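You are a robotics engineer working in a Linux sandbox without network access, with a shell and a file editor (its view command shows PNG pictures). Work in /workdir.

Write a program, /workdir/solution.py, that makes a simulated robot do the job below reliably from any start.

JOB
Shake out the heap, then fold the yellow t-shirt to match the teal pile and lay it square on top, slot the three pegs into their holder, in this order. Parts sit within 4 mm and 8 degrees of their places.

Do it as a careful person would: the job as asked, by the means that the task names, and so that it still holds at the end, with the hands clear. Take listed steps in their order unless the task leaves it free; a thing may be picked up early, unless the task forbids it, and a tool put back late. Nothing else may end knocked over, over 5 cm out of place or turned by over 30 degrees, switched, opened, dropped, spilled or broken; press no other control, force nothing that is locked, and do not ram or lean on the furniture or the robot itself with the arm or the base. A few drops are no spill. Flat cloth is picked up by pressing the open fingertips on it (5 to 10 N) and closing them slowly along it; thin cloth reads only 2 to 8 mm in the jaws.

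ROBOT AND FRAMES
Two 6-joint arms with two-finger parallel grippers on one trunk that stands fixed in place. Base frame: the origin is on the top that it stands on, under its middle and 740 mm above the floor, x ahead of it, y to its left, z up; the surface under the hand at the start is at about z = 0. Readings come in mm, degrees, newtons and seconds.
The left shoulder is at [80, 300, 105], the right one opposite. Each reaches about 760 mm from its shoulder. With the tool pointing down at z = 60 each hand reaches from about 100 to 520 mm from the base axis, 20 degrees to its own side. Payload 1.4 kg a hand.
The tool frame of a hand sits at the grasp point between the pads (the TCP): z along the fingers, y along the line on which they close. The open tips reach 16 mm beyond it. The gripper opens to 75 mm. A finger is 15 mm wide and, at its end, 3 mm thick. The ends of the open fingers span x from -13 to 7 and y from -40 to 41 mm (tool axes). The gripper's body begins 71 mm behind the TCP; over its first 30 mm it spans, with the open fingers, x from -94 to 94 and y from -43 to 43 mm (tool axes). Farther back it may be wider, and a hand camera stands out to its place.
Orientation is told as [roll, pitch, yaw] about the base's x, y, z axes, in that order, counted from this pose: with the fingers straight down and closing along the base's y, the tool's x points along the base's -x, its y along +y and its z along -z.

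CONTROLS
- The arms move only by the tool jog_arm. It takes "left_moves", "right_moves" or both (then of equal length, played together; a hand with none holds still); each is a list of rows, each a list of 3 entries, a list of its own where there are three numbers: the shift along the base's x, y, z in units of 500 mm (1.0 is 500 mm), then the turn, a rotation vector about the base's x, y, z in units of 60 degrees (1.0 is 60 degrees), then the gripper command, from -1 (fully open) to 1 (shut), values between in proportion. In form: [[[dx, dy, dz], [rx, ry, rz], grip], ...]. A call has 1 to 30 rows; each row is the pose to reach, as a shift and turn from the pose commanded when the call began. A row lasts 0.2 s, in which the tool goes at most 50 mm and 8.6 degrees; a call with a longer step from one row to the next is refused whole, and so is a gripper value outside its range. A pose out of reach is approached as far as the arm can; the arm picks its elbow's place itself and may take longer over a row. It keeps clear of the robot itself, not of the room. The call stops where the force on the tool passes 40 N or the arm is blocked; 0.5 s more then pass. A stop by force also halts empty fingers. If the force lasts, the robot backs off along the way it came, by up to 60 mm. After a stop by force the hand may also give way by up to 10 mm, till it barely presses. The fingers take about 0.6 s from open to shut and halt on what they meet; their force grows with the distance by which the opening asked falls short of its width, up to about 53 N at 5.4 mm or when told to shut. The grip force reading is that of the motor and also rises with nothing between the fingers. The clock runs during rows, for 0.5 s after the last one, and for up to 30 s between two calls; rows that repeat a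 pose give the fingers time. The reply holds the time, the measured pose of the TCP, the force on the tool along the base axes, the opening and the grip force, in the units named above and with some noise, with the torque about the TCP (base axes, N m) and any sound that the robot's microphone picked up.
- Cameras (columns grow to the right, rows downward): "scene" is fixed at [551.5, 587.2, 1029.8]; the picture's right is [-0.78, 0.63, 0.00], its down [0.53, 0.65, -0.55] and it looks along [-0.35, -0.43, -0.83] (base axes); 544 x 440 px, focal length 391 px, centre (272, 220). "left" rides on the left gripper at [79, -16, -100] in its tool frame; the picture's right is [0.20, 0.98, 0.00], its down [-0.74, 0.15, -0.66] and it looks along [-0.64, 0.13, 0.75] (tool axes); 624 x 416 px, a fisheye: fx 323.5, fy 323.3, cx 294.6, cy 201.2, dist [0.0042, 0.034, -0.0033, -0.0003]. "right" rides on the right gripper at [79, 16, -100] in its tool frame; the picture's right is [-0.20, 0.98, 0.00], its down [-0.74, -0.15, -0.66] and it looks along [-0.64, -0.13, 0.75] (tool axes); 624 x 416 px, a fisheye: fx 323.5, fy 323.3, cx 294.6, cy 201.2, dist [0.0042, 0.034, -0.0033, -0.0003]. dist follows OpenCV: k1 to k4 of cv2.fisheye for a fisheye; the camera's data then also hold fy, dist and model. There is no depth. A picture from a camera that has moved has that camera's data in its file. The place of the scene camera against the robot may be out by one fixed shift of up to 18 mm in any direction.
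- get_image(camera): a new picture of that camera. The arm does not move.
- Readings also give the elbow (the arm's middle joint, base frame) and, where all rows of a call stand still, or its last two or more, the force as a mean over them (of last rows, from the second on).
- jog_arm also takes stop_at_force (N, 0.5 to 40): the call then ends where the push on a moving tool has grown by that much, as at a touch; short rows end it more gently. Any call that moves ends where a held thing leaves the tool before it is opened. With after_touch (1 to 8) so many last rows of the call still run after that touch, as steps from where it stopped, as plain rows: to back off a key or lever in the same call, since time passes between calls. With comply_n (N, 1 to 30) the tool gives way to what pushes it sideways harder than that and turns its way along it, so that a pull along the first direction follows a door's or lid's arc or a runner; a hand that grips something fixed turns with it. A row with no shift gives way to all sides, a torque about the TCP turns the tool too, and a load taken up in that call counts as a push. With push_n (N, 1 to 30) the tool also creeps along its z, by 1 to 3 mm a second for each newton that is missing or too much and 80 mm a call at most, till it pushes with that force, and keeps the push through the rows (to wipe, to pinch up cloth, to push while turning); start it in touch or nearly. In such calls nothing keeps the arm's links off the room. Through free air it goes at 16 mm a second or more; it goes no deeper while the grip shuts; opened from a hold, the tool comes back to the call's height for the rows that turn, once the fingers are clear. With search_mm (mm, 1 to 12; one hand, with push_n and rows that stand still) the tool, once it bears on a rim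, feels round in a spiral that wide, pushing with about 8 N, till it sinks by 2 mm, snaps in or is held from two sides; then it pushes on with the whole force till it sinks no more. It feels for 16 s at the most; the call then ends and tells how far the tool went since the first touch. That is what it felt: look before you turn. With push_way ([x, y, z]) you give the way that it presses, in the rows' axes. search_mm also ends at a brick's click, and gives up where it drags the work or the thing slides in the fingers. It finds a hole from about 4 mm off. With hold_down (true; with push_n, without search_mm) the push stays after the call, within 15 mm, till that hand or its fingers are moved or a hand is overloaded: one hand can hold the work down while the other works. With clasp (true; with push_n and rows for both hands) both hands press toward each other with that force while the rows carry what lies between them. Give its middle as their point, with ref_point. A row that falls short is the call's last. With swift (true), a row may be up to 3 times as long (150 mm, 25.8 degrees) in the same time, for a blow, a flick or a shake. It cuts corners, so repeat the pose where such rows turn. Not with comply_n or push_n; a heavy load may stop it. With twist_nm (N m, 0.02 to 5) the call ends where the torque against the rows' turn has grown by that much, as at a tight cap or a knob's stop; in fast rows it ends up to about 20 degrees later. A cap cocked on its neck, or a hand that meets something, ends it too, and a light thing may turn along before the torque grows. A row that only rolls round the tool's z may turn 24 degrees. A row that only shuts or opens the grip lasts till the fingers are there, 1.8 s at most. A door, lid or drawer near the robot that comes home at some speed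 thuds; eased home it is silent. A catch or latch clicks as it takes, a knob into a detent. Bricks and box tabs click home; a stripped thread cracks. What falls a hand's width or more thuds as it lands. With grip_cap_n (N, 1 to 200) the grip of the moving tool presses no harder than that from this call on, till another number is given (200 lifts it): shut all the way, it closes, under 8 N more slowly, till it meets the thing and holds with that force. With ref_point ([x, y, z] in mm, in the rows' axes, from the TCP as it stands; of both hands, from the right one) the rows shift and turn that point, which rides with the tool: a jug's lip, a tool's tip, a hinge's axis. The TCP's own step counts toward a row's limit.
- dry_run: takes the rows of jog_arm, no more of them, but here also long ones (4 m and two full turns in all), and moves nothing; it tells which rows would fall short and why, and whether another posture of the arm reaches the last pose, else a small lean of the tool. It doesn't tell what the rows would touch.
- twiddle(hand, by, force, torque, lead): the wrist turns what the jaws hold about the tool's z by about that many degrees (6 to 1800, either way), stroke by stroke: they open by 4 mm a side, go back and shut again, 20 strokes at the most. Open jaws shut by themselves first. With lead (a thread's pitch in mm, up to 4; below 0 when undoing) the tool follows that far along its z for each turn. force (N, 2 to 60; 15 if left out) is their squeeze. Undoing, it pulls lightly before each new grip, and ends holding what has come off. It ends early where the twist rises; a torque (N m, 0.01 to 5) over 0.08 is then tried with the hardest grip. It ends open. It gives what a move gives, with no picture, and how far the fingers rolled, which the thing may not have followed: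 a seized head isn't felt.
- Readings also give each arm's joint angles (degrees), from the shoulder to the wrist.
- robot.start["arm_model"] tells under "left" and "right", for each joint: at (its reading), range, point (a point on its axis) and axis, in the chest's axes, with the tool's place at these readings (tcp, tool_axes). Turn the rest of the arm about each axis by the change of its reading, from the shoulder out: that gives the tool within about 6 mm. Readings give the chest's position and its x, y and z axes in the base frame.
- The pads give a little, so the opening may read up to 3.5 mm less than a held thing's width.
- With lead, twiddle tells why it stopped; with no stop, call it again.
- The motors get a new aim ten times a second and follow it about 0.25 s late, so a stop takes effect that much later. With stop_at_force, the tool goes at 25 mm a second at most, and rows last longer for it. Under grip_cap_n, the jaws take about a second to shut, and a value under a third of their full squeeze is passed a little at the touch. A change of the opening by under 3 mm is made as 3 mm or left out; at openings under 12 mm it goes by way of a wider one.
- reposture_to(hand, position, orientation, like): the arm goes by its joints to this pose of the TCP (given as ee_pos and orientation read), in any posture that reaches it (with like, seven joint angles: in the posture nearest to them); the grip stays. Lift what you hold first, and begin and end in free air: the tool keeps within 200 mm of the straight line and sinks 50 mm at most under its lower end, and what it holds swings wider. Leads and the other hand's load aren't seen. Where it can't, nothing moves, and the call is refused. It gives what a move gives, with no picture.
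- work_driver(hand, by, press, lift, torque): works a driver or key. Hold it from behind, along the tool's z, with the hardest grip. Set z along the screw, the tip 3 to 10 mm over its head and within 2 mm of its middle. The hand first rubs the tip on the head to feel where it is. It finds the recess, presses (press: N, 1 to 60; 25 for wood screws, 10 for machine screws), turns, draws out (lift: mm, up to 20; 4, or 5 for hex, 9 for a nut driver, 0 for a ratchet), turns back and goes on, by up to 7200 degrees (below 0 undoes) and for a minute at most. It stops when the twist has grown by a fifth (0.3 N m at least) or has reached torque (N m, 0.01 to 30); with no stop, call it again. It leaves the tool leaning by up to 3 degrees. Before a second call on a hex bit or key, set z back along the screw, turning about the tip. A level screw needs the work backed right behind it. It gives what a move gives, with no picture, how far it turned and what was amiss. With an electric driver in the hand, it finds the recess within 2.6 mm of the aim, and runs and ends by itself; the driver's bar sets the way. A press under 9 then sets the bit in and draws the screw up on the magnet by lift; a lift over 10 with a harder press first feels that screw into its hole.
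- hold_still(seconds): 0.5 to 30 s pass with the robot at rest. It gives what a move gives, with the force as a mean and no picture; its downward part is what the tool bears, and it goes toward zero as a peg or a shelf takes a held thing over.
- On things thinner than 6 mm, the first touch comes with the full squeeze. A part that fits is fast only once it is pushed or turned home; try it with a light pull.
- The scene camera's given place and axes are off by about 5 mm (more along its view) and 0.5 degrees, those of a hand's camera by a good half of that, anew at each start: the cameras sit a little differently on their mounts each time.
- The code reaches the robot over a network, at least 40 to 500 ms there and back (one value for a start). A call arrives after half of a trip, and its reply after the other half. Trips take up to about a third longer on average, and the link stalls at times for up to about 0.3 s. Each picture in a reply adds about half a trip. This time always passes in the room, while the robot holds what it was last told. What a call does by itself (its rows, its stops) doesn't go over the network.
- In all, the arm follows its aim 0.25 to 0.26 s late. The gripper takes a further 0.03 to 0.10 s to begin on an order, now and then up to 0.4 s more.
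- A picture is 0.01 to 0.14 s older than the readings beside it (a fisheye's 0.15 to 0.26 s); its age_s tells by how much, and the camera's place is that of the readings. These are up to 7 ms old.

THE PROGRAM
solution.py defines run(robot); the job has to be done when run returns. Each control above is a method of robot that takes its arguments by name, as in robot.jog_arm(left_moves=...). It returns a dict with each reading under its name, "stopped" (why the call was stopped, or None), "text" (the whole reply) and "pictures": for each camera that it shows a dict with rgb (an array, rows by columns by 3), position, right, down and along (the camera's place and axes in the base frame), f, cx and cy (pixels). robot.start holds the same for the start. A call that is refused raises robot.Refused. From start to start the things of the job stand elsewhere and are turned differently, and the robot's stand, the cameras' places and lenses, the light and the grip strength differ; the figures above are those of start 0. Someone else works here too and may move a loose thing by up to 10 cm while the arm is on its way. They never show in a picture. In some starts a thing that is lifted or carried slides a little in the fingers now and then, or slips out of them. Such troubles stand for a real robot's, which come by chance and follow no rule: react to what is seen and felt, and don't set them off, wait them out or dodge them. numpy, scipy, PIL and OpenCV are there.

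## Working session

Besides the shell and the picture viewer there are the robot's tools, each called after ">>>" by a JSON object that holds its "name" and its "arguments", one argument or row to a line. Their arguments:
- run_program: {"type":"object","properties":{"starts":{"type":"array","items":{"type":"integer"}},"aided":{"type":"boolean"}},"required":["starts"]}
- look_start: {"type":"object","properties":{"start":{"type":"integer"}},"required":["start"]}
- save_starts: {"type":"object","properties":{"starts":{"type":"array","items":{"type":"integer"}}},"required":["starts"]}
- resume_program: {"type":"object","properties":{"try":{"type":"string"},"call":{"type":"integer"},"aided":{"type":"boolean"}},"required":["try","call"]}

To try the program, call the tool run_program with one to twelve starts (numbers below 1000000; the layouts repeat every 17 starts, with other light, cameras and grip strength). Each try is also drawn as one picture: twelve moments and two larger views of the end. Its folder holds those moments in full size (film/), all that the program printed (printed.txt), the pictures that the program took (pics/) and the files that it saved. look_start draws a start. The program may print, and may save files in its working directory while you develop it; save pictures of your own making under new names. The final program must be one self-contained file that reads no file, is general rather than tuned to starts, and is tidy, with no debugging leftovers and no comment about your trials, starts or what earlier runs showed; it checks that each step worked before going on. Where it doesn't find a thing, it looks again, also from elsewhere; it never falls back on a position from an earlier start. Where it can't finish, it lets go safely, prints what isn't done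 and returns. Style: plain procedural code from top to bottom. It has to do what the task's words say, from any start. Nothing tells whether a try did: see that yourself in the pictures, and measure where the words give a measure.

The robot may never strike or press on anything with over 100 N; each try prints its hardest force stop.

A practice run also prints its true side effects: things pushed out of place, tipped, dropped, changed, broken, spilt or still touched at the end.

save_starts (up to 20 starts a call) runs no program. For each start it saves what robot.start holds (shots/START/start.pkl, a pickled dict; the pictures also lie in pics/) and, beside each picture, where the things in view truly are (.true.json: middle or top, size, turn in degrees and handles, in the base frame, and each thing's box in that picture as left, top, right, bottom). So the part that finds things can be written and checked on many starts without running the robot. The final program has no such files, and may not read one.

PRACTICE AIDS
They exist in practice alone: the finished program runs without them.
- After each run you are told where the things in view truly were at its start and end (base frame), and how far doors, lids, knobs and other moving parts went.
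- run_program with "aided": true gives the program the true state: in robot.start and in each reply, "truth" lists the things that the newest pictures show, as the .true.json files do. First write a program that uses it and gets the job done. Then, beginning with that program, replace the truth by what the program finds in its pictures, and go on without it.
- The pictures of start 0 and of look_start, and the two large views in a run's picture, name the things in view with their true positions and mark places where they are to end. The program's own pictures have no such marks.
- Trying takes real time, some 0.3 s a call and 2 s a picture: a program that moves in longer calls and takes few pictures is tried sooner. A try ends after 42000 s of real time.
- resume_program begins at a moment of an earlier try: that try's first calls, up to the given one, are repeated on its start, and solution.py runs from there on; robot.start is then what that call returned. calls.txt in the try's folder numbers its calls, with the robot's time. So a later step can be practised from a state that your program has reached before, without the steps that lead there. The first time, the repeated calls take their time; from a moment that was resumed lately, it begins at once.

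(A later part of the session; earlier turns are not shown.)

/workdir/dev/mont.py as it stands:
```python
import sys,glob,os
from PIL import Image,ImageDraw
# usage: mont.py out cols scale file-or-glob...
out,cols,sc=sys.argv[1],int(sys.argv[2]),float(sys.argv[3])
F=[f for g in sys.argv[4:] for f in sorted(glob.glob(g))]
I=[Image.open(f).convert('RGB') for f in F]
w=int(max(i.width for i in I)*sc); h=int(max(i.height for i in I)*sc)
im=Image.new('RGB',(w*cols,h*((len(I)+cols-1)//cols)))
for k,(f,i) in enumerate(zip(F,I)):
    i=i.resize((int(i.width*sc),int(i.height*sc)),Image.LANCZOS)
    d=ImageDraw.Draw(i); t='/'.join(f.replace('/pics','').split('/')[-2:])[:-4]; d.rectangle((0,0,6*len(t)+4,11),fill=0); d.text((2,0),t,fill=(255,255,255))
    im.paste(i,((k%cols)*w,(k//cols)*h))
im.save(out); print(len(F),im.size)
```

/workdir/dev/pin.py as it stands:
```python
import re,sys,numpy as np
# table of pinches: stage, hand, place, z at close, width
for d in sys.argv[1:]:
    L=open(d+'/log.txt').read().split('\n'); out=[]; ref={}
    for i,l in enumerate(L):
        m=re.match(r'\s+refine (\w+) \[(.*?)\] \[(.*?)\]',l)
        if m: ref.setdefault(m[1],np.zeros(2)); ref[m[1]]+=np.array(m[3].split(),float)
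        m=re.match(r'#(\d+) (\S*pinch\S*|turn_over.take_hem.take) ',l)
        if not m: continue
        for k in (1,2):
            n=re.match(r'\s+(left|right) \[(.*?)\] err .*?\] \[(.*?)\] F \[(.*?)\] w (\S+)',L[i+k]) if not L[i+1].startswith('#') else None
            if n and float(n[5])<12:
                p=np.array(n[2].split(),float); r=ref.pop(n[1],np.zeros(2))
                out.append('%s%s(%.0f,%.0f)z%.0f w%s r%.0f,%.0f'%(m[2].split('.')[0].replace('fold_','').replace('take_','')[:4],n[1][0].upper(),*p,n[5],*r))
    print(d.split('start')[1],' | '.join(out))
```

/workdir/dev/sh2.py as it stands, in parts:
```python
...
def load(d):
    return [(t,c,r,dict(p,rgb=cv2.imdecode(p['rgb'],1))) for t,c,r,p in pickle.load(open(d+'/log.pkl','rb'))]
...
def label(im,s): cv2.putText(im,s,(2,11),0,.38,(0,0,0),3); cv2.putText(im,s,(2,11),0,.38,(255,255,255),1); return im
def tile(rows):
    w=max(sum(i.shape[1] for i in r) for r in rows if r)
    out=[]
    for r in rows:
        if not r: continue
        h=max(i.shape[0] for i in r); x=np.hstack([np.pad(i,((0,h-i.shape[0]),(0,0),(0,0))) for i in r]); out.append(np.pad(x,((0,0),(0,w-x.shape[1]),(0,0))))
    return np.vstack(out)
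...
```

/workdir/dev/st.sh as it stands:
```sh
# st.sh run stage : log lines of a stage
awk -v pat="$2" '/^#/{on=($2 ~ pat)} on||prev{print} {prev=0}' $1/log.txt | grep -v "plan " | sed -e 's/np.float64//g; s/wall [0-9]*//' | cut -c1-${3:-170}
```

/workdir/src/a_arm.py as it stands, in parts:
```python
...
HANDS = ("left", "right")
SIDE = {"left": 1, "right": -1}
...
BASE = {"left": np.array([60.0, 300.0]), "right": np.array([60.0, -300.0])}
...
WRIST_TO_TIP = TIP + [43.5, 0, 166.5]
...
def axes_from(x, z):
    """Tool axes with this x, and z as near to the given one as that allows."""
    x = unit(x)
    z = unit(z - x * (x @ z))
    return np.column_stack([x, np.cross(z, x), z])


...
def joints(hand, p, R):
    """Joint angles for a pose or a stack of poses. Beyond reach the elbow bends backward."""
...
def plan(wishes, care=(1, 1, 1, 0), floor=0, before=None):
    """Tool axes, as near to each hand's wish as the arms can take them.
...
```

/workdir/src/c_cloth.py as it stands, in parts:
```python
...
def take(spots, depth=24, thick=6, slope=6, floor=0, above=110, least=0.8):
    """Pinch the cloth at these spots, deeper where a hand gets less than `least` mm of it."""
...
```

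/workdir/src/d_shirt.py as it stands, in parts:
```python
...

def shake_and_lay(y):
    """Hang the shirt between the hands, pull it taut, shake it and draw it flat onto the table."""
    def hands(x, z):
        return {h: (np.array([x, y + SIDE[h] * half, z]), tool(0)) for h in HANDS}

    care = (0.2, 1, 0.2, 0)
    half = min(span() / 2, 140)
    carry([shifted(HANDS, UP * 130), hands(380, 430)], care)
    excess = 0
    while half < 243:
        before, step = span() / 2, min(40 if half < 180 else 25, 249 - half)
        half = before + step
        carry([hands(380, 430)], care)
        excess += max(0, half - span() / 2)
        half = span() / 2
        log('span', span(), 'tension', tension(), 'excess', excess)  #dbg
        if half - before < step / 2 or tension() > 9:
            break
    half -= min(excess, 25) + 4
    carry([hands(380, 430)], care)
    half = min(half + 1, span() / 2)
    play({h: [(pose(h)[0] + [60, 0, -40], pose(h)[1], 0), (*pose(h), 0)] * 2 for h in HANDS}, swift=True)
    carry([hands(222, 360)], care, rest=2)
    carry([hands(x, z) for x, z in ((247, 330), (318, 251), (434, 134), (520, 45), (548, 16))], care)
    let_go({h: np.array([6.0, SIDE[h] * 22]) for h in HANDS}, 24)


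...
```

View /tmp/m1.jpg

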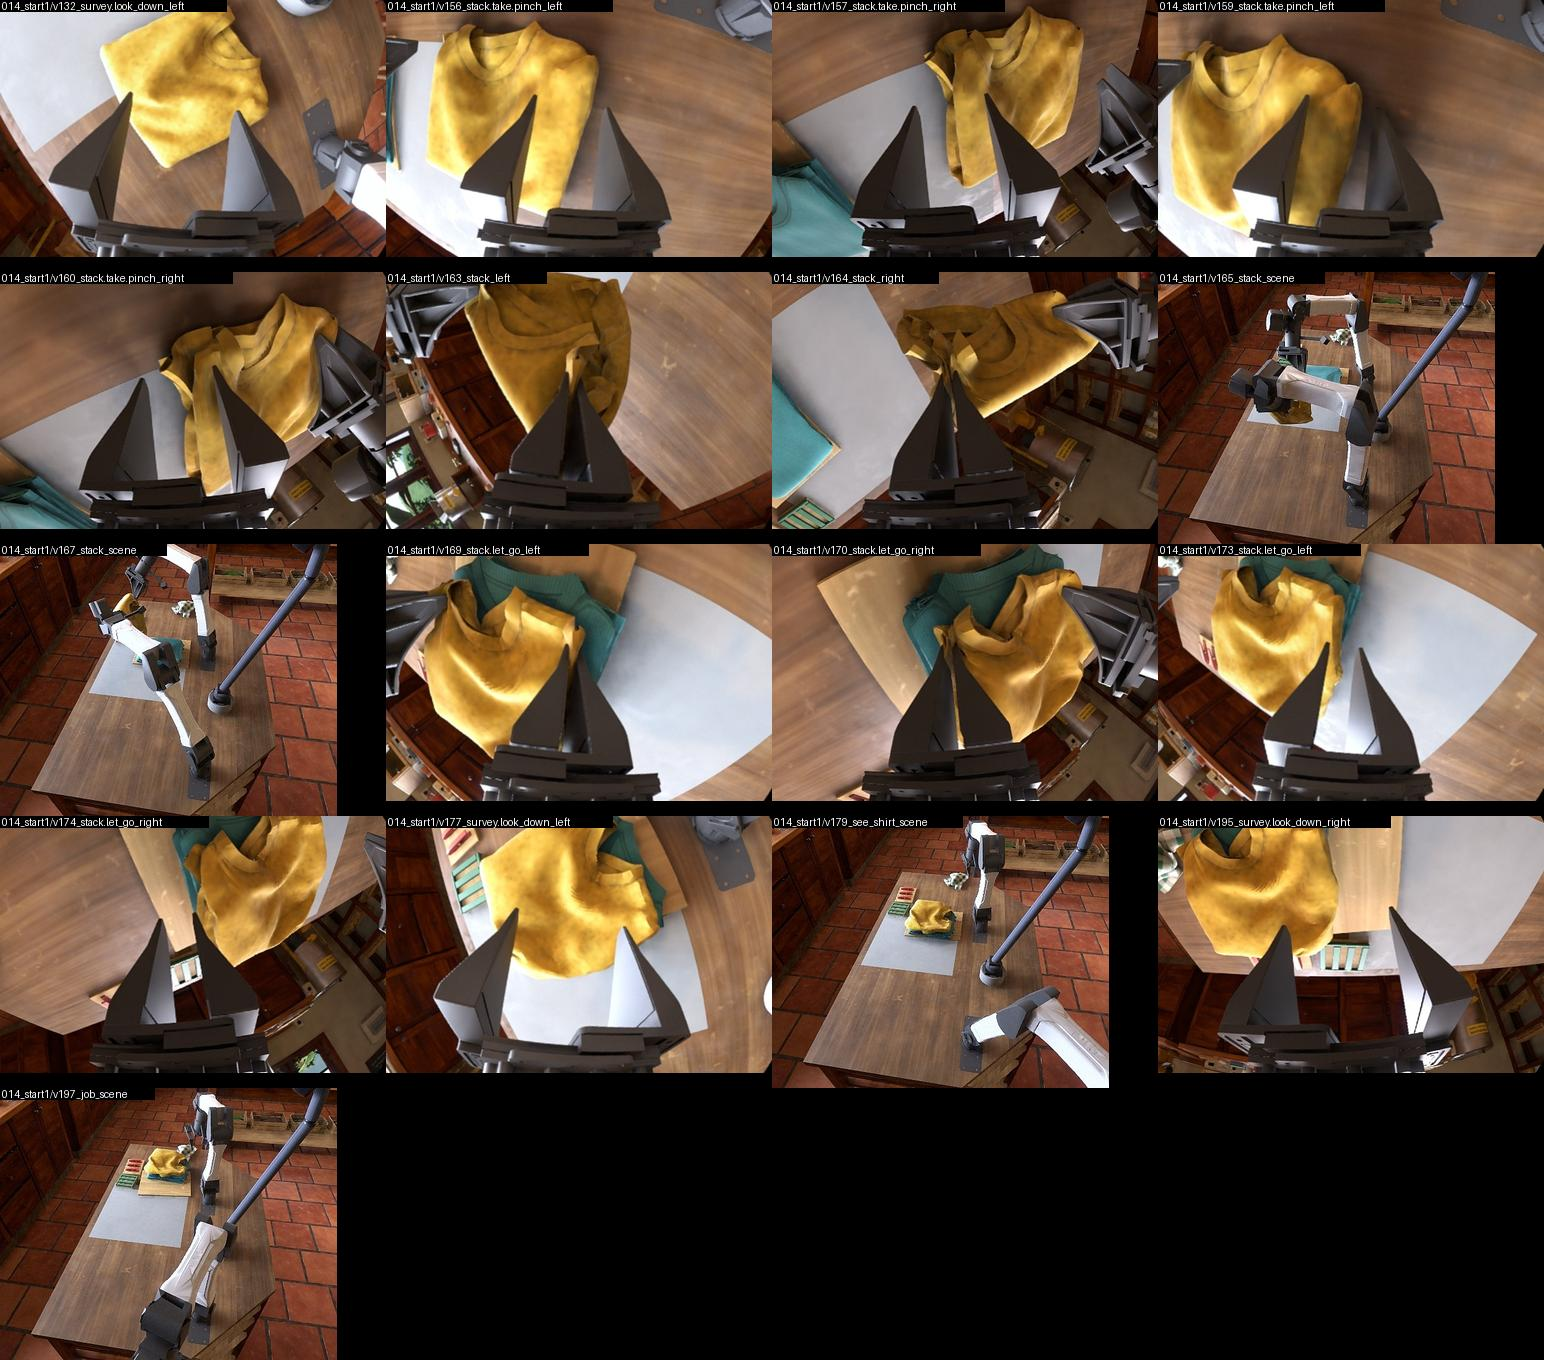

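```bash
cd /workdir; grep -E '^#' runs/014_start1/log.txt | awk '{t=$4; w=$6; printf "%s %s dt %.1f rate %.0f\n",$1,$2,t-pt,(w-pw)/(t-pt); pt=t; pw=w}' | awk '{printf "%s%s", $0, (NR%3?" | ":"\n")}' | sed 's/shake_and_lay/S1/g; s/take\.pinch/pinch/g; s/fold_//g' | cut -c1-170; python3 dev/pin.py runs/014_start{1,4,13,15,16,18,25}
```

```text
#1 park.fly.go dt 2.7 rate 3 | #3 take_heap.see_shirt.park dt 1.8 rate 3 | #5 take_heap.look_down.fly dt 3.6 rate 2
#6 take_heap.look_down.go dt 1.1 rate 2 | #8 take_heap.pinch dt 3.7 rate 3 | #11 take_heap.pinch dt 2.4 rate 10
#14 take_heap.pinch dt 4.0 rate 34 | #15 S1.carry.go dt 3.6 rate 33 | #16 S1.carry.go dt 1.3 rate 24
#17 S1.carry.go dt 1.2 rate 29 | #18 S1.carry.go dt 1.1 rate 28 | #19 S1.carry.go dt 1.1 rate 26
#20 S1.carry.go dt 1.2 rate 27 | #21 S1.carry.go dt 1.3 rate 29 | #22 S1 dt 1.6 rate 29
#23 S1.carry.go dt 2.2 rate 30 | #24 S1.carry.go dt 3.6 rate 31 | #27 S1.let_go dt 2.5 rate 28
#28 S1.let_go.go dt 1.5 rate 23 | #31 see_shirt.park.fly dt 4.4 rate 5 | #33 survey.look_down.fly dt 4.2 rate 3
#34 survey.look_down.go dt 1.0 rate 3 | #36 take_hem.pinch dt 3.8 rate 3 | #39 take_hem.pinch dt 2.5 rate 8
#42 take_hem.pinch dt 3.8 rate 34 | #43 lay_by_hem.carry.go dt 4.5 rate 44 | #45 lay_by_hem.carry.go dt 5.3 rate 70
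#48 lay_by_hem.let_go dt 2.2 rate 53 | #49 lay_by_hem.let_go.go dt 1.5 rate 39 | #52 survey.look_down.fly dt 4.2 rate 4
#53 survey.look_down.go dt 1.0 rate 3 | #55 see_shirt.park.fly dt 4.3 rate 4 | #57 side.pinch dt 4.0 rate 4
#60 side.pinch dt 2.5 rate 10 | #63 side.pinch dt 3.8 rate 52 | #65 side.take.let_go dt 2.0 rate 48
#66 side.take.let_go dt 1.5 rate 39 | #68 side.pinch dt 3.4 rate 39 | #70 side.pinch dt 1.7 rate 30
#72 side.pinch dt 1.9 rate 29 | #74 side.pinch dt 3.4 rate 26 | #75 side.carry.go dt 4.5 rate 24
#78 side.let_go dt 2.3 rate 28 | #79 side.let_go.go dt 1.5 rate 19 | #82 see_shirt.park.fly dt 4.8 rate 4
#84 side.pinch dt 4.7 rate 3 | #87 side.pinch dt 2.5 rate 9 | #90 side.pinch dt 3.9 rate 29
#91 side.carry.go dt 3.5 rate 29 | #94 side.let_go dt 2.4 rate 34 | #95 side.let_go.go dt 1.5 rate 27
#98 see_shirt.park.fly dt 5.6 rate 5 | #100 survey.look_down.fly dt 3.3 rate 3 | #101 survey.look_down.go dt 1.0 rate 4
#103 park.fly.go dt 3.2 rate 3 | #104 in_half.pinch dt 3.8 rate 3 | #107 in_half.pinch dt 2.5 rate 8
#110 in_half.pinch dt 3.9 rate 27 | #112 in_half.take.let_go dt 1.7 rate 31 | #113 in_half.take.let_go dt 1.6 rate 26
#115 in_half.pinch dt 1.9 rate 19 | #117 in_half.pinch dt 1.9 rate 21 | #119 in_half.pinch dt 3.4 rate 24
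#120 in_half.carry.go dt 5.9 rate 23 | #124 in_half.let_go dt 2.7 rate 30 | #125 in_half.let_go.go dt 1.7 rate 20
#128 see_shirt.park.fly dt 5.0 rate 3 | #130 survey.look_down.fly dt 3.8 rate 3 | #131 survey.look_down.go dt 1.0 rate 2
#133 park.fly.go dt 2.8 rate 3 | #135 push_board.fly.go dt 2.1 rate 3 | #137 push_board.go dt 2.0 rate 6
#138 push_board dt 1.5 rate 8 | #140 push_board.go dt 1.6 rate 10 | #141 push_board.go dt 1.3 rate 8
#142 push_board.go dt 1.4 rate 11 | #143 push_board.go dt 1.5 rate 7 | #144 push_board.go dt 1.5 rate 7
#145 push_board.go dt 1.6 rate 6 | #146 push_board.go dt 1.4 rate 7 | #148 push_board.go dt 2.1 rate 6
#149 see_shirt.park.fly dt 2.0 rate 4 | #152 stack.fly.go dt 5.4 rate 3 | #155 stack.pinch dt 3.1 rate 5
#158 stack.pinch dt 2.7 rate 13 | #161 stack.pinch dt 3.9 rate 49 | #162 stack.carry.go dt 2.9 rate 65
#166 stack.carry.go dt 5.2 rate 32 | #168 stack.carry.go dt 3.8 rate 28 | #171 stack.let_go dt 2.2 rate 45
#172 stack.let_go.go dt 1.7 rate 26 | #175 survey.look_down.fly dt 2.7 rate 7 | #176 survey.look_down.go dt 1.1 rate 3
#178 see_shirt.park.fly dt 5.0 rate 3 | #180 push_board.fly.go dt 3.4 rate 3 | #182 push_board.go dt 2.2 rate 3
#183 push_board dt 1.5 rate 3 | #185 push_board.go dt 1.6 rate 4 | #186 push_board.go dt 1.2 rate 5
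#187 push_board.go dt 1.5 rate 19 | #188 push_board.go dt 1.7 rate 22 | #189 push_board.go dt 1.4 rate 22
#190 push_board.go dt 1.4 rate 22 | #192 push_board.go dt 2.5 rate 21 | #193 survey.look_down.fly dt 1.9 rate 2
#194 survey.look_down.go dt 1.1 rate 2 | #196 park.fly.go dt 2.6 rate 3 | 
1 heapL(288,249)z1 w2.3 r0,-2 | heapR(417,89)z4 w1.7 r6,-1 | hemL(295,177)z2 w2.9 r-1,-2 | hemR(285,-84)z1 w2.3 r-0,2 | sideL(531,223)z2 w1.7 r3,20 | sideR(193,168)z9 w0.0 r-10,0 | sideR(202,202)z10 w2.3 r19,36 | sideR(459,-157)z3 w2.3 r-12,8 | sideL(173,-96)z6 w2.6 r-5,3 | in_hL(571,87)z6 w2.0 r0,14 | in_hR(549,-33)z4 w2.6 r-17,4 | in_hL(560,84)z7 w4.1 r-8,3 | stacL(166,119)z6 w4.6 r-7,14 | stacR(170,-7)z4 w5.5 r-10,-5
4 heapL(311,259)z12 w0.0 r-3,4 | heapR(360,144)z14 w4.3 r4,43 | heapL(307,252)z1 w2.2 r-2,1 | hemL(308,96)z0 w1.6 r6,-14 | hemR(346,-176)z1 w2.2 r11,-31 | sideL(456,167)z3 w3.8 r-16,-54 | sideR(184,165)z14 w1.9 r2,-22 | sideR(510,-168)z4 w2.9 r6,-24 | sideL(177,-123)z5 w2.6 r8,-21 | in_hL(560,103)z-2 w2.7 r-3,-33 | in_hR(603,-19)z16 w1.8 r18,-14 | in_hR(606,-4)z16 w1.9 r0,4 | in_hR(613,16)z2 w2.1 r5,10 | stacL(117,76)z11 w6.6 r-4,-18 | stacR(113,-14)z6 w6.1 r13,-10
13 heapL(283,241)z1 w3.1 r5,-3 | heapR(411,115)z11 w2.0 r3,21 | hemL(318,191)z3 w3.7 r-3,4 | hemR(286,-54)z0 w2.7 r-14,17 | sideL(494,232)z0 w3.7 r-6,-4 | sideR(232,190)z20 w2.0 r5,32 | sideR(513,-190)z3 w3.1 r6,2 | sideL(228,-152)z7 w2.4 r-10,-4 | in_hL(548,117)z6 w2.0 r6,-6 | in_hR(592,4)z18 w2.4 r13,22 | in_hL(566,93)z7 w1.9 r25,-19 | in_hL(540,102)z8 w4.8 r-25,18 | stacL(204,105)z4 w5.3 r-11,10 | stacR(203,23)z14 w7.5 r2,14
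15 heapL(290,249)z-1 w2.5 r-2,-6 | heapR(415,99)z5 w2.1 r6,-4 | hemL(323,179)z3 w3.2 r13,-20 | hemR(312,-81)z2 w3.1 r5,-12 | sideL(469,221)z1 w2.2 r-9,-12 | sideR(203,174)z13 w0.0 r6,-13 | sideR(211,186)z12 w1.6 r7,13 | sideR(416,-152)z1 w2.3 r-8,-18 | sideL(184,-110)z4 w2.9 r6,-11 | in_hL(534,104)z6 w2.9 r2,-18 | in_hR(540,-28)z4 w2.3 r-7,-13 | stacL(120,79)z10 w5.2 r10,-1 | stacR(127,-46)z6 w4.4 r7,-12
16 heapL(299,243)z4 w2.7 r8,4 | heapR(418,105)z10 w1.6 r-8,7 | hemL(320,206)z2 w1.9 r20,-2 | hemR(292,-47)z2 w3.0 r19,10 | sideR(440,-164)z1 w2.2 r2,0 | sideL(170,-126)z11 w2.4 r15,-5 | sideL(472,224)z0 w1.9 r5,-4 | sideR(221,210)z21 w0.0 r45,36 | sideR(217,221)z20 w1.4 r-2,16 | in_hL(561,132)z6 w1.9 r14,0 | in_hR(555,-48)z4 w1.9 r20,6 | in_hL(556,122)z7 w2.7 r-2,-7 | in_hR(555,-41)z5 w2.4 r2,5 | stacL(148,141)z35 w1.6 r36,-8 | stacR(177,-46)z27 w0.0 r20,-1 | stacL(124,126)z11 w4.1 r-23,-2 | stacR(127,-28)z5 w3.0 r-41,-0 | stacR(120,-11)z6 w2.7 r-10,14
18 heapL(301,251)z1 w5.0 r-4,-1 | heapR(419,95)z4 w2.1 r3,6 | hemL(311,171)z1 w2.5 r18,3 | hemR(312,-91)z0 w2.3 r17,3 | sideL(484,235)z1 w2.5 r7,3 | sideR(196,164)z11 w0.0 r19,2 | sideR(206,180)z11 w2.1 r9,18 | sideR(435,-155)z2 w2.1 r9,7 | sideL(177,-95)z6 w2.5 r25,3 | in_hL(552,104)z6 w2.5 r7,4 | in_hR(547,-46)z3 w1.9 r10,4 | in_hR(542,-33)z3 w1.7 r-2,2 | in_hR(522,-16)z4 w3.4 r-12,3 | stacL(152,106)z10 w7.6 r12,4 | stacR(144,-37)z12 w3.8 r24,-1
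25 heapL(300,247)z1 w3.2 r-2,-5 | heapR(410,104)z5 w2.3 r-21,-6 | hemL(320,184)z3 w2.3 r-2,-20 | hemR(304,-84)z0 w1.8 r-19,-23 | sideL(505,226)z3 w2.1 r-9,-29 | sideR(273,180)z11 w0.0 r12,-18 | sideR(268,182)z10 w3.5 r3,5 | sideR(440,-139)z1 w3.0 r-14,-15 | sideL(253,-128)z9 w2.8 r8,-48 | in_hL(586,86)z16 w0.0 r-0,-42 | in_hR(524,-46)z4 w2.5 r-27,-28 | in_hL(577,54)z19 w1.6 r-1,-7 | in_hL(567,49)z18 w1.2 r-3,1 | stacL(190,73)z1 w4.6 r-13,-18 | stacR(190,-71)z4 w3.0 r-20,-22 | stacR(185,-55)z7 w3.0 r-8,10 | stacR(177,-31)z7 w4.6 r-10,18
```

```bash
cd /workdir; STEP=1.5 C=390,25 H=250,260 SL=1,3 PER=2 python3 dev/sh2.py /tmp/m2.jpg 'survey.look_down' runs/014_start{1,4,13,15,16,18,21,25}; python3 -c "
from PIL import Image; print(Image.open('/tmp/m2.jpg').size)"
```

```text
(1392, 1336)
```

View /tmp/m2.jpg

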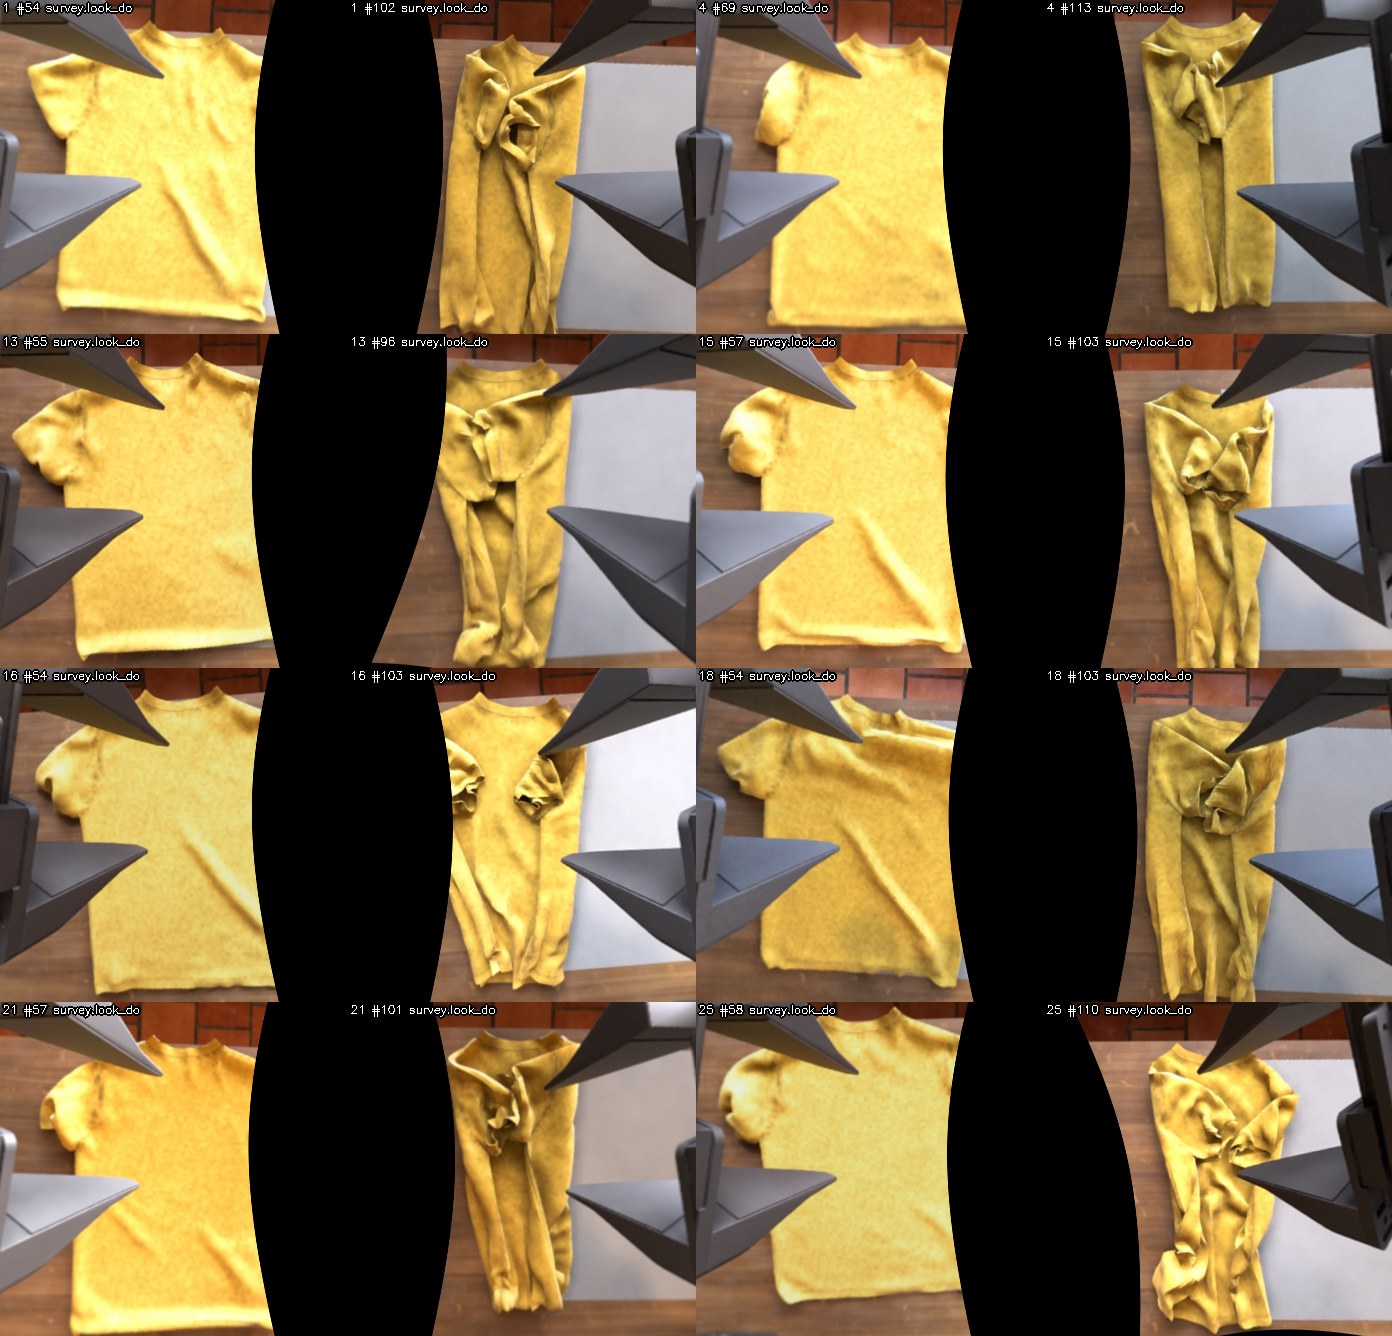

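```bash
cd /workdir; for s in 13 18 4; do echo == $s; sh dev/st.sh runs/014_start$s 'push_board' 120 | grep -v fly | cut -c1-130; done; python3 - <<'E'
import json,glob
for i in range(17):
    T=json.load(open(f'/workdir/shots/{i}/pics/000_scene.true.json'))['things']
    print(i,' | '.join('%s %s y%s'%(t['name'].split()[-1][:6] if 'board' not in t['name'] else t['name'][:7],[int(v) for v in t['centre'][:2]],t['yaw']) for t in T if 'red' not in t['name'] and not('teal' in t['name'] and t['centre'][2]<30)))
E
```

```text
== 13
    right [ 305.8 -647.7   62.6] err [-2. -4.  3.] [-0.1, 0.6, -91.5] F [0.7, -1.7, 1.3] w 69.9
  board edge -19.999999999999993
#147 push_board.go t 192.1   
    right [ 307.8 -647.9    9.5] err [0. 2. 2.] [0.1, 6.7, -90.2] F [-0.8, 0.4, 1.2] w 69.9
#148 push_board t 193.4   
    right [ 308.  -647.7    6.6] err [ 0.  0. -3.] [0.2, 6.9, -90.2] F [1.2, -2.6, 4.4] w 69.9
#150 push_board.go t 199.1   
    right [ 317.3 -390.8    6.9] err [ 2. -8.  0.] [0.2, 7.9, -89.0] F [2.5, -2.5, -0.3] w 69.9
#152 push_board.go t 200.7   
    right [ 312.  -411.4   92.5] err [-4.  7.  3.] [-0.4, 11.9, -91.2] F [-1.3, 0.2, -1.2] w 69.9
    right [ 291.7 -137.6   98.9] err [ 0. -1. -1.] [0.0, 9.7, 92.7] F [-2.0, -1.2, -0.2] w 69.9
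  board edge 0
#186 push_board.go t 243.0   
    right [ 291.5 -149.9    7.2] err [-1.  1.  0.] [-0.2, 10.1, 93.8] F [0.8, 0.6, 0.7] w 69.9
#187 push_board t 244.4   
    right [ 291.4 -150.4    5. ] err [-0. -0. -2.] [-0.1, 10.1, 93.8] F [0.2, 1.4, 4.5] w 69.9
#189 push_board.go t 249.7   
    right [ 308.9 -390.6    9.3] err [ 4. -0.  4.] [0.8, 12.0, 86.8] F [0.7, 2.6, 2.5] w 69.9
#191 push_board.go t 251.5   
    right [ 298.7 -355.5  128.9] err [-4. -0. -1.] [0.9, 9.8, 93.6] F [-0.7, -0.2, -1.8] w 69.9
== 18
    right [ 294.4 -656.1   63. ] err [2. 0. 3.] [0.4, 0.2, -87.6] F [0.4, 0.2, 1.0] w 70.1
  board edge 16.367222399206014
#147 push_board.go t 173.4   
    right [ 291.  -640.8    6. ] err [-1.  1. -1.] [-0.6, 8.6, -88.1] F [1.4, -0.7, 1.9] w 69.9
#148 push_board t 174.7   
    right [ 290.7 -641.2    4.3] err [-0. -0. -2.] [-0.6, 8.7, -88.1] F [1.8, -2.0, 5.5] w 69.9
#150 push_board.go t 180.3   
    right [ 301.4 -396.     6.4] err [ 2. -8.  2.] [0.5, 8.3, -86.7] F [2.2, -4.0, -0.7] w 70.1
#152 push_board.go t 181.9   
    right [ 298.7 -420.5   90.5] err [-2.  3.  1.] [-0.3, 11.9, -88.9] F [-1.1, 1.6, -1.3] w 70.1
    right [ 285.  -162.7  103.5] err [-5. -2.  4.] [-0.5, 9.8, 88.2] F [-0.5, -0.8, 1.0] w 70.3
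  board edge 0
#189 push_board.go t 224.0   
    right [ 293.6 -173.6    8.3] err [4. 1. 1.] [0.0, 9.8, 88.7] F [2.6, 3.5, 11.7] w 70.1
#190 push_board t 225.3   
    right [ 293.5 -174.     9.1] err [-0. -0.  1.] [0.1, 9.9, 88.7] F [-0.4, 0.4, 1.0] w 70.3
#192 push_board.go t 230.6   
    right [ 293.4 -403.2    8.7] err [ 0.  0. -0.] [0.9, -2.0, 85.8] F [-1.6, 0.6, -0.4] w 70.3
#194 push_board.go t 232.6   
    right [ 297.4 -370.9  128.1] err [ 3. -2. -2.] [0.4, 9.8, 89.0] F [1.1, 0.0, -1.6] w 70.3
== 4
    right [ 297.3 -588.1   61.5] err [1. 2. 2.] [0.5, 7.3, -87.1] F [-3.5, 3.6, -1.2] w 69.9
  board edge -38.40451133839197
#160 push_board.go t 163.6   
    right [ 295.6 -614.6    7.7] err [-2. -0.  1.] [-0.3, 10.5, -87.2] F [0.2, -0.3, 1.6] w 69.9
#161 push_board t 164.9   
    right [ 295.8 -614.5    5.1] err [ 0.  0. -3.] [-0.3, 10.6, -87.1] F [-0.6, 0.0, 1.3] w 69.9
#163 push_board.go t 169.6   
    right [ 306.6 -419.1   -1.3] err [ 2. -9. -6.] [0.7, 7.9, -86.0] F [-1.7, -7.2, 10.7] w 69.6
#165 push_board.go t 171.0   
    right [ 305.7 -435.6   89.1] err [-1.  9. -1.] [-0.6, 11.6, -87.5] F [-0.3, 1.8, -1.2] w 69.9
    right [ 276.2 -125.9  101.2] err [-1.  0.  1.] [-0.7, 10.0, 92.1] F [-0.3, -0.1, 1.2] w 70.4
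  board edge 0
#199 push_board.go t 208.8   
    right [ 278.8 -140.5    7.7] err [ 1. -0.  1.] [0.2, 10.3, 92.9] F [-1.0, -1.2, 1.0] w 70.4
#200 push_board t 210.1   
    right [ 278.5 -141.2    5. ] err [-0. -1. -3.] [0.2, 10.3, 92.9] F [-0.2, -0.1, 1.4] w 70.4
#202 push_board.go t 214.6   
    right [ 293.8 -331.9    6. ] err [3. 5. 1.] [1.3, 20.5, 82.2] F [-0.1, 2.8, 1.8] w 70.4
#204 push_board.go t 216.0   
    right [ 286.2 -307.2  132.5] err [-3. -5.  3.] [0.2, 11.6, 92.3] F [-0.3, -1.3, -1.5] w 70.4Traceback (most recent call last):
  File "<stdin>", line 4, in <module>
  File "<stdin>", line 4, in <genexpr>
KeyError: 'yaw'
```

```bash
cd /workdir; python3 dev/mont.py /tmp/m1.jpg 6 0.42 'runs/014_start1/*push_board*' 'runs/014_start13/*push_board*' 'runs/014_start18/*push_board*' 'runs/014_start15/*push_board*'
```

```text
24 (1572, 696)
```

View /tmp/m1.jpg

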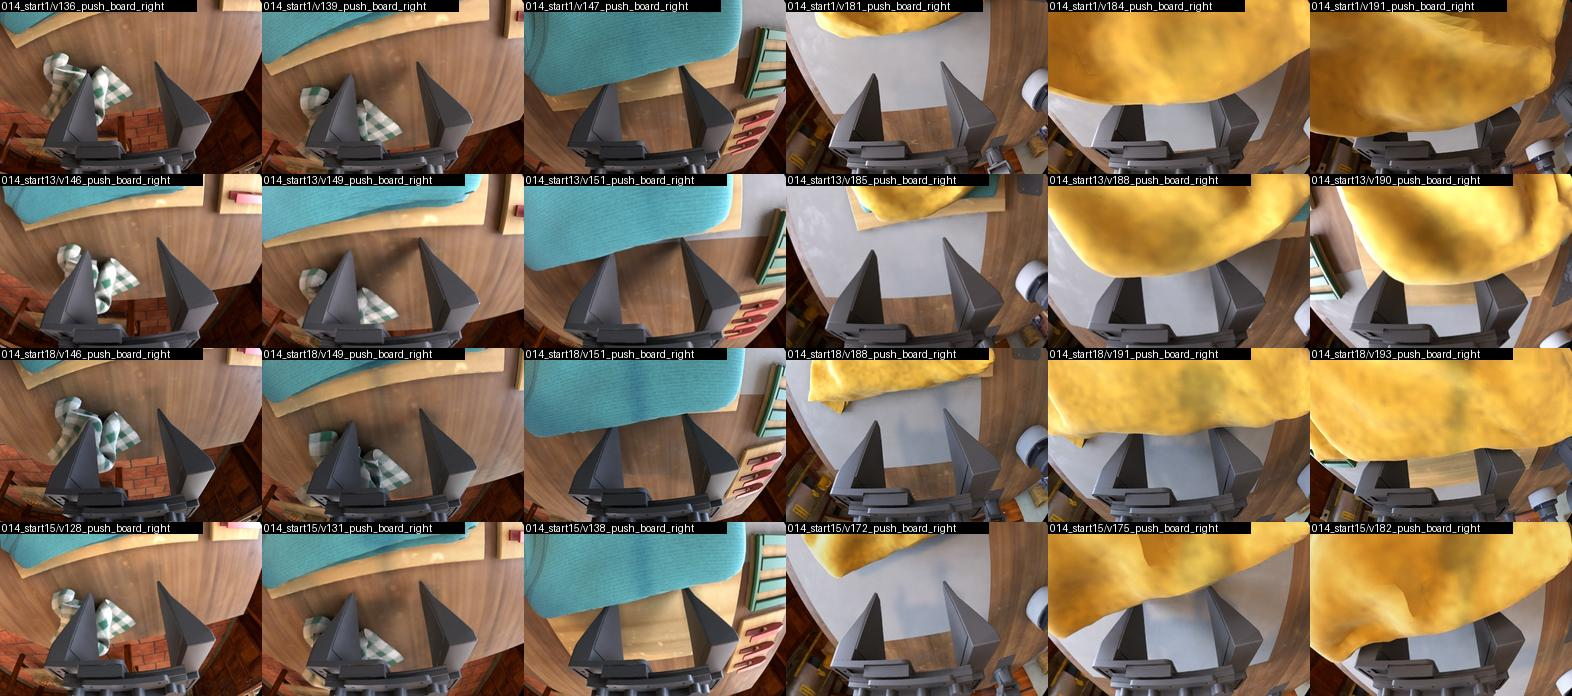

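```bash
cd /workdir; python3 - <<'E'
import json,glob
for i in range(17):
    T=json.load(open(f'/workdir/shots/{i}/pics/000_scene.true.json'))['things']
    print(i,' | '.join('%s %s y%s'%(t['name'].split()[-1][:6] if 'board' not in t['name'] else t['name'][:7],[int(v) for v in t.get('centre',t.get('top'))[:2]],t.get('yaw')) for t in T if 'red p' not in t['name'] and not('teal' in t['name'] and t['centre'][2]<30) and 'yellow' not in t['name']))
print([t for t in T if 'teal' in t['name'] or 'laundry' in t['name']])
ns={}; exec(open('src/a_arm.py').read(),ns); globals().update(ns)
np.set_printoptions(suppress=True,linewidth=200)
for yp in (-170,-210,-250):
  for x in (160,185,210,240):
    for z in (215,265):
        w={h:(np.array([x,yp+SIDE[h]*70,z]),axes_from([-np.cos(.6),0,-np.sin(.6)],[np.sin(.6),-SIDE[h]*.3,-np.cos(.6)])) for h in HANDS}
        ax,c=plan(w,(1,.3,.2,0))
        print(yp,x,z,'%.2f'%c,*['%s q%s x%s z%s r%.0f'%(h[0],joints(h,w[h][0],ax[h]).round(),ax[h][:,0].round(1),ax[h][:,2].round(1),np.linalg.norm((w[h][0]-ax[h]@WRIST_TO_TIP)[:2]-BASE[h])) for h in HANDS])
E
```

```text
0 holder [497, -245] y90.0 | t-shir [282, -361] y92.0 | laundry [285, -364] y91.0 | clothes [503, -398] y80.0 | napkin [223, -572] yNone
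1 holder [500, -392] y86.0 | t-shir [275, -494] y96.0 | laundry [278, -497] y95.0 | napkin [223, -722] yNone | clothes [498, -540] y93.0
2 holder [494, -391] y91.0 | t-shir [284, -519] y90.0 | laundry [287, -522] y89.0 | napkin [223, -722] yNone | clothes [493, -538] y87.0
3 holder [493, -392] y84.0 | t-shir [282, -498] y91.0 | laundry [285, -501] y90.0 | napkin [223, -722] yNone | clothes [497, -540] y90.0 | goods b [282, 325] y90.0 | seeder  [257, -625] y90.0 | cup boa [337, 130] y90.0 | seeder  [257, -365] y90.0
4 holder [497, -395] y90.0 | t-shir [277, -469] y95.0 | laundry [280, -471] y94.0 | napkin [223, -722] yNone | clothes [499, -541] y90.0
5 holder [497, -395] y90.0 | t-shir [282, -486] y89.0 | laundry [285, -489] y88.0 | napkin [223, -722] yNone | clothes [500, -546] y95.0
6 holder [497, -395] y90.0 | t-shir [287, -481] y87.0 | laundry [289, -484] y86.0 | napkin [223, -722] yNone | clothes [497, -540] y90.0
7 holder [508, -397] y94.0 | t-shir [281, -501] y88.0 | laundry [283, -504] y87.0 | napkin [223, -722] yNone | clothes [496, -548] y94.0
8 holder [497, -396] y86.0 | t-shir [284, -476] y95.0 | laundry [287, -479] y93.0 | napkin [223, -722] yNone | clothes [497, -540] y90.0
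9 holder [497, -395] y90.0 | t-shir [278, -443] y88.0 | laundry [280, -446] y87.0 | napkin [223, -722] yNone | clothes [497, -540] y90.0
10 holder [497, -395] y90.0 | t-shir [284, -491] y89.0 | laundry [287, -495] y88.0 | napkin [223, -722] yNone | clothes [494, -542] y88.0
11 holder [497, -395] y90.0 | t-shir [274, -459] y100.0 | laundry [278, -462] y98.0 | napkin [223, -722] yNone | clothes [497, -540] y90.0
12 holder [513, -240] y84.0 | t-shir [280, -321] y92.0 | laundry [283, -324] y91.0 | clothes [511, -399] y88.0 | napkin [223, -572] yNone
13 holder [505, -397] y88.0 | t-shir [279, -495] y89.0 | laundry [281, -498] y88.0 | napkin [223, -722] yNone | clothes [489, -550] y89.0
14 holder [512, -244] y87.0 | t-shir [279, -366] y93.0 | clothes [497, -390] y90.0 | laundry [282, -369] y92.0 | napkin [223, -572] yNone
15 holder [497, -395] y90.0 | t-shir [290, -496] y89.0 | laundry [292, -499] y88.0 | napkin [223, -722] yNone | clothes [497, -540] y90.0
16 holder [497, -395] y90.0 | t-shir [274, -451] y97.0 | laundry [278, -453] y96.0 | napkin [223, -722] yNone | clothes [508, -539] y89.0
[{'name': 'folded teal t-shirt', 'centre': [274.0, -451.0, 39.0], 'size': [189.0, 229.0, 21.0], 'yaw': 97.0, 'tilt': 0, 'foot_top_z': [29.0, 50.0], 'box': [125, 194, 200, 235]}, {'name': 'folded teal t-shirt', 'centre': [274.0, -458.0, 18.0], 'size': [189.0, 229.0, 21.0], 'yaw': 95.0, 'tilt': 0, 'foot_top_z': [6.0, 30.0], 'box': [123, 209, 199, 242]}, {'name': 'laundry board', 'centre': [278.0, -453.0, 4.0], 'size': [220.0, 270.0, 8.0], 'yaw': 96.0, 'tilt': 0, 'foot_top_z': [0.0, 8.0], 'box': [112, 204, 211, 252]}]
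-170 160 215 0.00 l q[-84.  14.  69.  74.  31. -73.] x[-0.8  0.  -0.6] z[ 0.5 -0.3 -0.8] r349 r q[ 14. -53. 113.  83.   8.  12.] x[-0.8  0.  -0.6] z[ 0.6  0.3 -0.8] r33
-170 160 265 0.05 l q[-83.  16.  55.  82.  27. -70.] x[-0.8  0.  -0.5] z[ 0.5 -0.4 -0.8] r339 r q[ 15. -55. 103.  83.   7.  13.] x[-0.7  0.  -0.7] z[ 0.7  0.3 -0.7] r5
-170 185 215 0.00 l q[-80.  14.  69.  71.  29. -68.] x[-0.8  0.  -0.6] z[ 0.5 -0.3 -0.8] r353 r q[  7. -48. 112.  80.  13.   6.] x[-0.8  0.  -0.6] z[ 0.5  0.3 -0.8] r60
-170 185 265 0.01 l q[-80.  18.  52.  83.  29. -68.] x[-0.8 -0.  -0.6] z[ 0.5 -0.3 -0.8] r347 r q[ 13. -46. 101.  83.   8.  11.] x[-0.8  0.  -0.6] z[ 0.6  0.3 -0.7] r43
-170 210 215 0.00 l q[-76.  15.  69.  69.  27. -64.] x[-0.8  0.  -0.6] z[ 0.5 -0.3 -0.8] r358 r q[  5. -44. 112.  76.  14.   4.] x[-0.8  0.  -0.6] z[ 0.5  0.3 -0.8] r85
-170 210 265 0.00 l q[-76.  20.  49.  82.  27. -64.] x[-0.8 -0.  -0.6] z[ 0.5 -0.3 -0.8] r354 r q[  8. -39.  98.  83.  11.   7.] x[-0.8  0.  -0.6] z[ 0.6  0.3 -0.8] r78
-170 240 215 0.00 l q[-72.  16.  67.  67.  25. -60.] x[-0.8  0.  -0.6] z[ 0.5 -0.3 -0.8] r366 r q[  4. -38. 111.  72.  15.   3.] x[-0.8  0.  -0.6] z[ 0.5  0.3 -0.8] r115
-170 240 265 0.00 l q[-72.  21.  48.  80.  25. -59.] x[-0.8 -0.  -0.6] z[ 0.5 -0.3 -0.8] r361 r q[  4. -32.  95.  81.  15.   3.] x[-0.8  0.  -0.6] z[ 0.5  0.3 -0.8] r115
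-210 160 215 0.10 l q[-84.  25.  54.  78.  29. -73.] x[-0.8 -0.  -0.5] z[ 0.5 -0.3 -0.8] r389 r q[ 11. -59. 113.  83.   1.  -4.] x[-0.7 -0.2 -0.7] z[ 0.7  0.1 -0.7] r10
-210 160 265 1.21 l q[-85.  22.  48.  79.  30. -70.] x[-0.8 -0.  -0.6] z[ 0.5 -0.4 -0.7] r369 r q[ 17. -52. 100.  88.  -1. -11.] x[-0.6 -0.4 -0.7] z[ 0.7  0.2 -0.7] r3
-210 185 215 0.01 l q[-81.  25.  54.  76.  29. -69.] x[-0.8  0.  -0.6] z[ 0.5 -0.3 -0.8] r392 r q[-11. -49. 112.  83.  16. -10.] x[-0.8 -0.  -0.6] z[ 0.6  0.2 -0.8] r51
-210 185 265 0.07 l q[-80.  22.  48.  77.  26. -66.] x[-0.8 -0.  -0.6] z[ 0.5 -0.4 -0.8] r372 r q[  4. -50. 102.  83.   3.   3.] x[-0.7  0.  -0.7] z[ 0.7  0.1 -0.7] r25
-210 210 215 0.00 l q[-78.  26.  53.  74.  28. -66.] x[-0.8  0.  -0.6] z[ 0.5 -0.3 -0.8] r397 r q[-20. -41. 110.  83.  26. -18.] x[-0.8  0.  -0.6] z[ 0.6  0.3 -0.8] r88
-210 210 265 0.03 l q[-77.  23.  48.  75.  26. -63.] x[-0.8 -0.  -0.6] z[ 0.5 -0.4 -0.7] r376 r q[ -8. -42.  99.  83.  14.  -5.] x[-0.8  0.  -0.7] z[ 0.6  0.2 -0.7] r63
-210 240 215 0.00 l q[-74.  27.  51.  73.  26. -62.] x[-0.8  0.  -0.6] z[ 0.5 -0.3 -0.8] r404 r q[-16. -36. 109.  77.  25. -14.] x[-0.8  0.  -0.6] z[ 0.5  0.3 -0.8] r119
-210 240 265 0.02 l q[-73.  23.  48.  72.  24. -58.] x[-0.8 -0.  -0.6] z[ 0.5 -0.4 -0.7] r382 r q[-15. -33.  96.  83.  23. -11.] x[-0.8  0.  -0.6] z[ 0.6  0.3 -0.8] r107
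-250 160 215 0.10 l q[-85.  30.  48.  73.  29. -71.] x[-0.8 -0.  -0.6] z[ 0.5 -0.4 -0.8] r414 r q[-10. -59. 114.  83.   1.  -9.] x[-0.7 -0.  -0.7] z[ 0.7 -0.1 -0.7] r8
-250 160 265 1.05 l q[-84.  24.  48.  70.  26. -67.] x[-0.8 -0.  -0.6] z[ 0.5 -0.5 -0.7] r390 r q[ -5. -52. 100.  88.  -1. -10.] x[-0.7 -0.1 -0.7] z[ 0.7 -0.1 -0.7] r2
-250 185 215 0.05 l q[-82.  30.  49.  71.  29. -67.] x[-0.8 -0.  -0.6] z[ 0.5 -0.4 -0.8] r418 r q[-22. -49. 111.  83.  13. -19.] x[-0.8 -0.  -0.6] z[ 0.6  0.  -0.8] r52
-250 185 265 0.14 l q[-81.  25.  48.  68.  26. -64.] x[-0.8 -0.  -0.6] z[ 0.5 -0.5 -0.7] r394 r q[ -8. -50. 101.  83.   0.  -6.] x[-0.7 -0.  -0.7] z[ 0.7 -0.1 -0.7] r25
-250 210 215 0.02 l q[-78.  31.  48.  70.  27. -65.] x[-0.8 -0.  -0.6] z[ 0.5 -0.4 -0.8] r421 r q[-32. -41. 110.  83.  26. -28.] x[-0.8  0.  -0.6] z[ 0.6  0.1 -0.8] r88
-250 210 265 0.09 l q[-77.  25.  48.  66.  23. -59.] x[-0.8 -0.  -0.6] z[ 0.5 -0.5 -0.7] r398 r q[-20. -42.  99.  83.  13. -14.] x[-0.7  0.  -0.7] z[ 0.7  0.  -0.7] r62
-250 240 215 0.01 l q[-74.  31.  48.  67.  24. -60.] x[-0.8 -0.  -0.6] z[ 0.5 -0.4 -0.8] r426 r q[-31. -31. 107.  82.  30. -29.] x[-0.8  0.  -0.6] z[ 0.5  0.3 -0.8] r132
-250 240 265 0.06 l q[-74.  26.  48.  63.  22. -57.] x[-0.8 -0.  -0.6] z[ 0.5 -0.5 -0.7] r404 r q[-24. -34.  96.  83.  22. -20.] x[-0.8 -0.  -0.6] z[ 0.6  0.1 -0.8] r105
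```

```bash
cd /workdir; python3 - <<'E'
import sys; sys.path.insert(0,'dev')
from sh2 import *
rows=[]
for s in (1,4,13,15,16,18,21,25):
    L=load(f'runs/014_start{s}')
    row=[]
    for h,sg in (('left',1),('right',-1)):
        c=[e for e in L if e[0].startswith('fold_side.take.pinch') and e[1]==h and e[2][h+'_ee_pos'][0]>350]
        if c:
            t,cm,r,p=c[0]; row.append(label(cv2.resize(np.ascontiguousarray(p['rgb'][::-1,::-1,::-1][60:400,100:560]),None,fx=.8,fy=.8),f'{s} {h} #{r["n"]}'))
    rows.append(row)
cv2.imwrite('/tmp/m1.jpg',tile([sum(rows[i:i+2],[]) for i in range(0,8,2)]))
E
```

```text
(no output)
```

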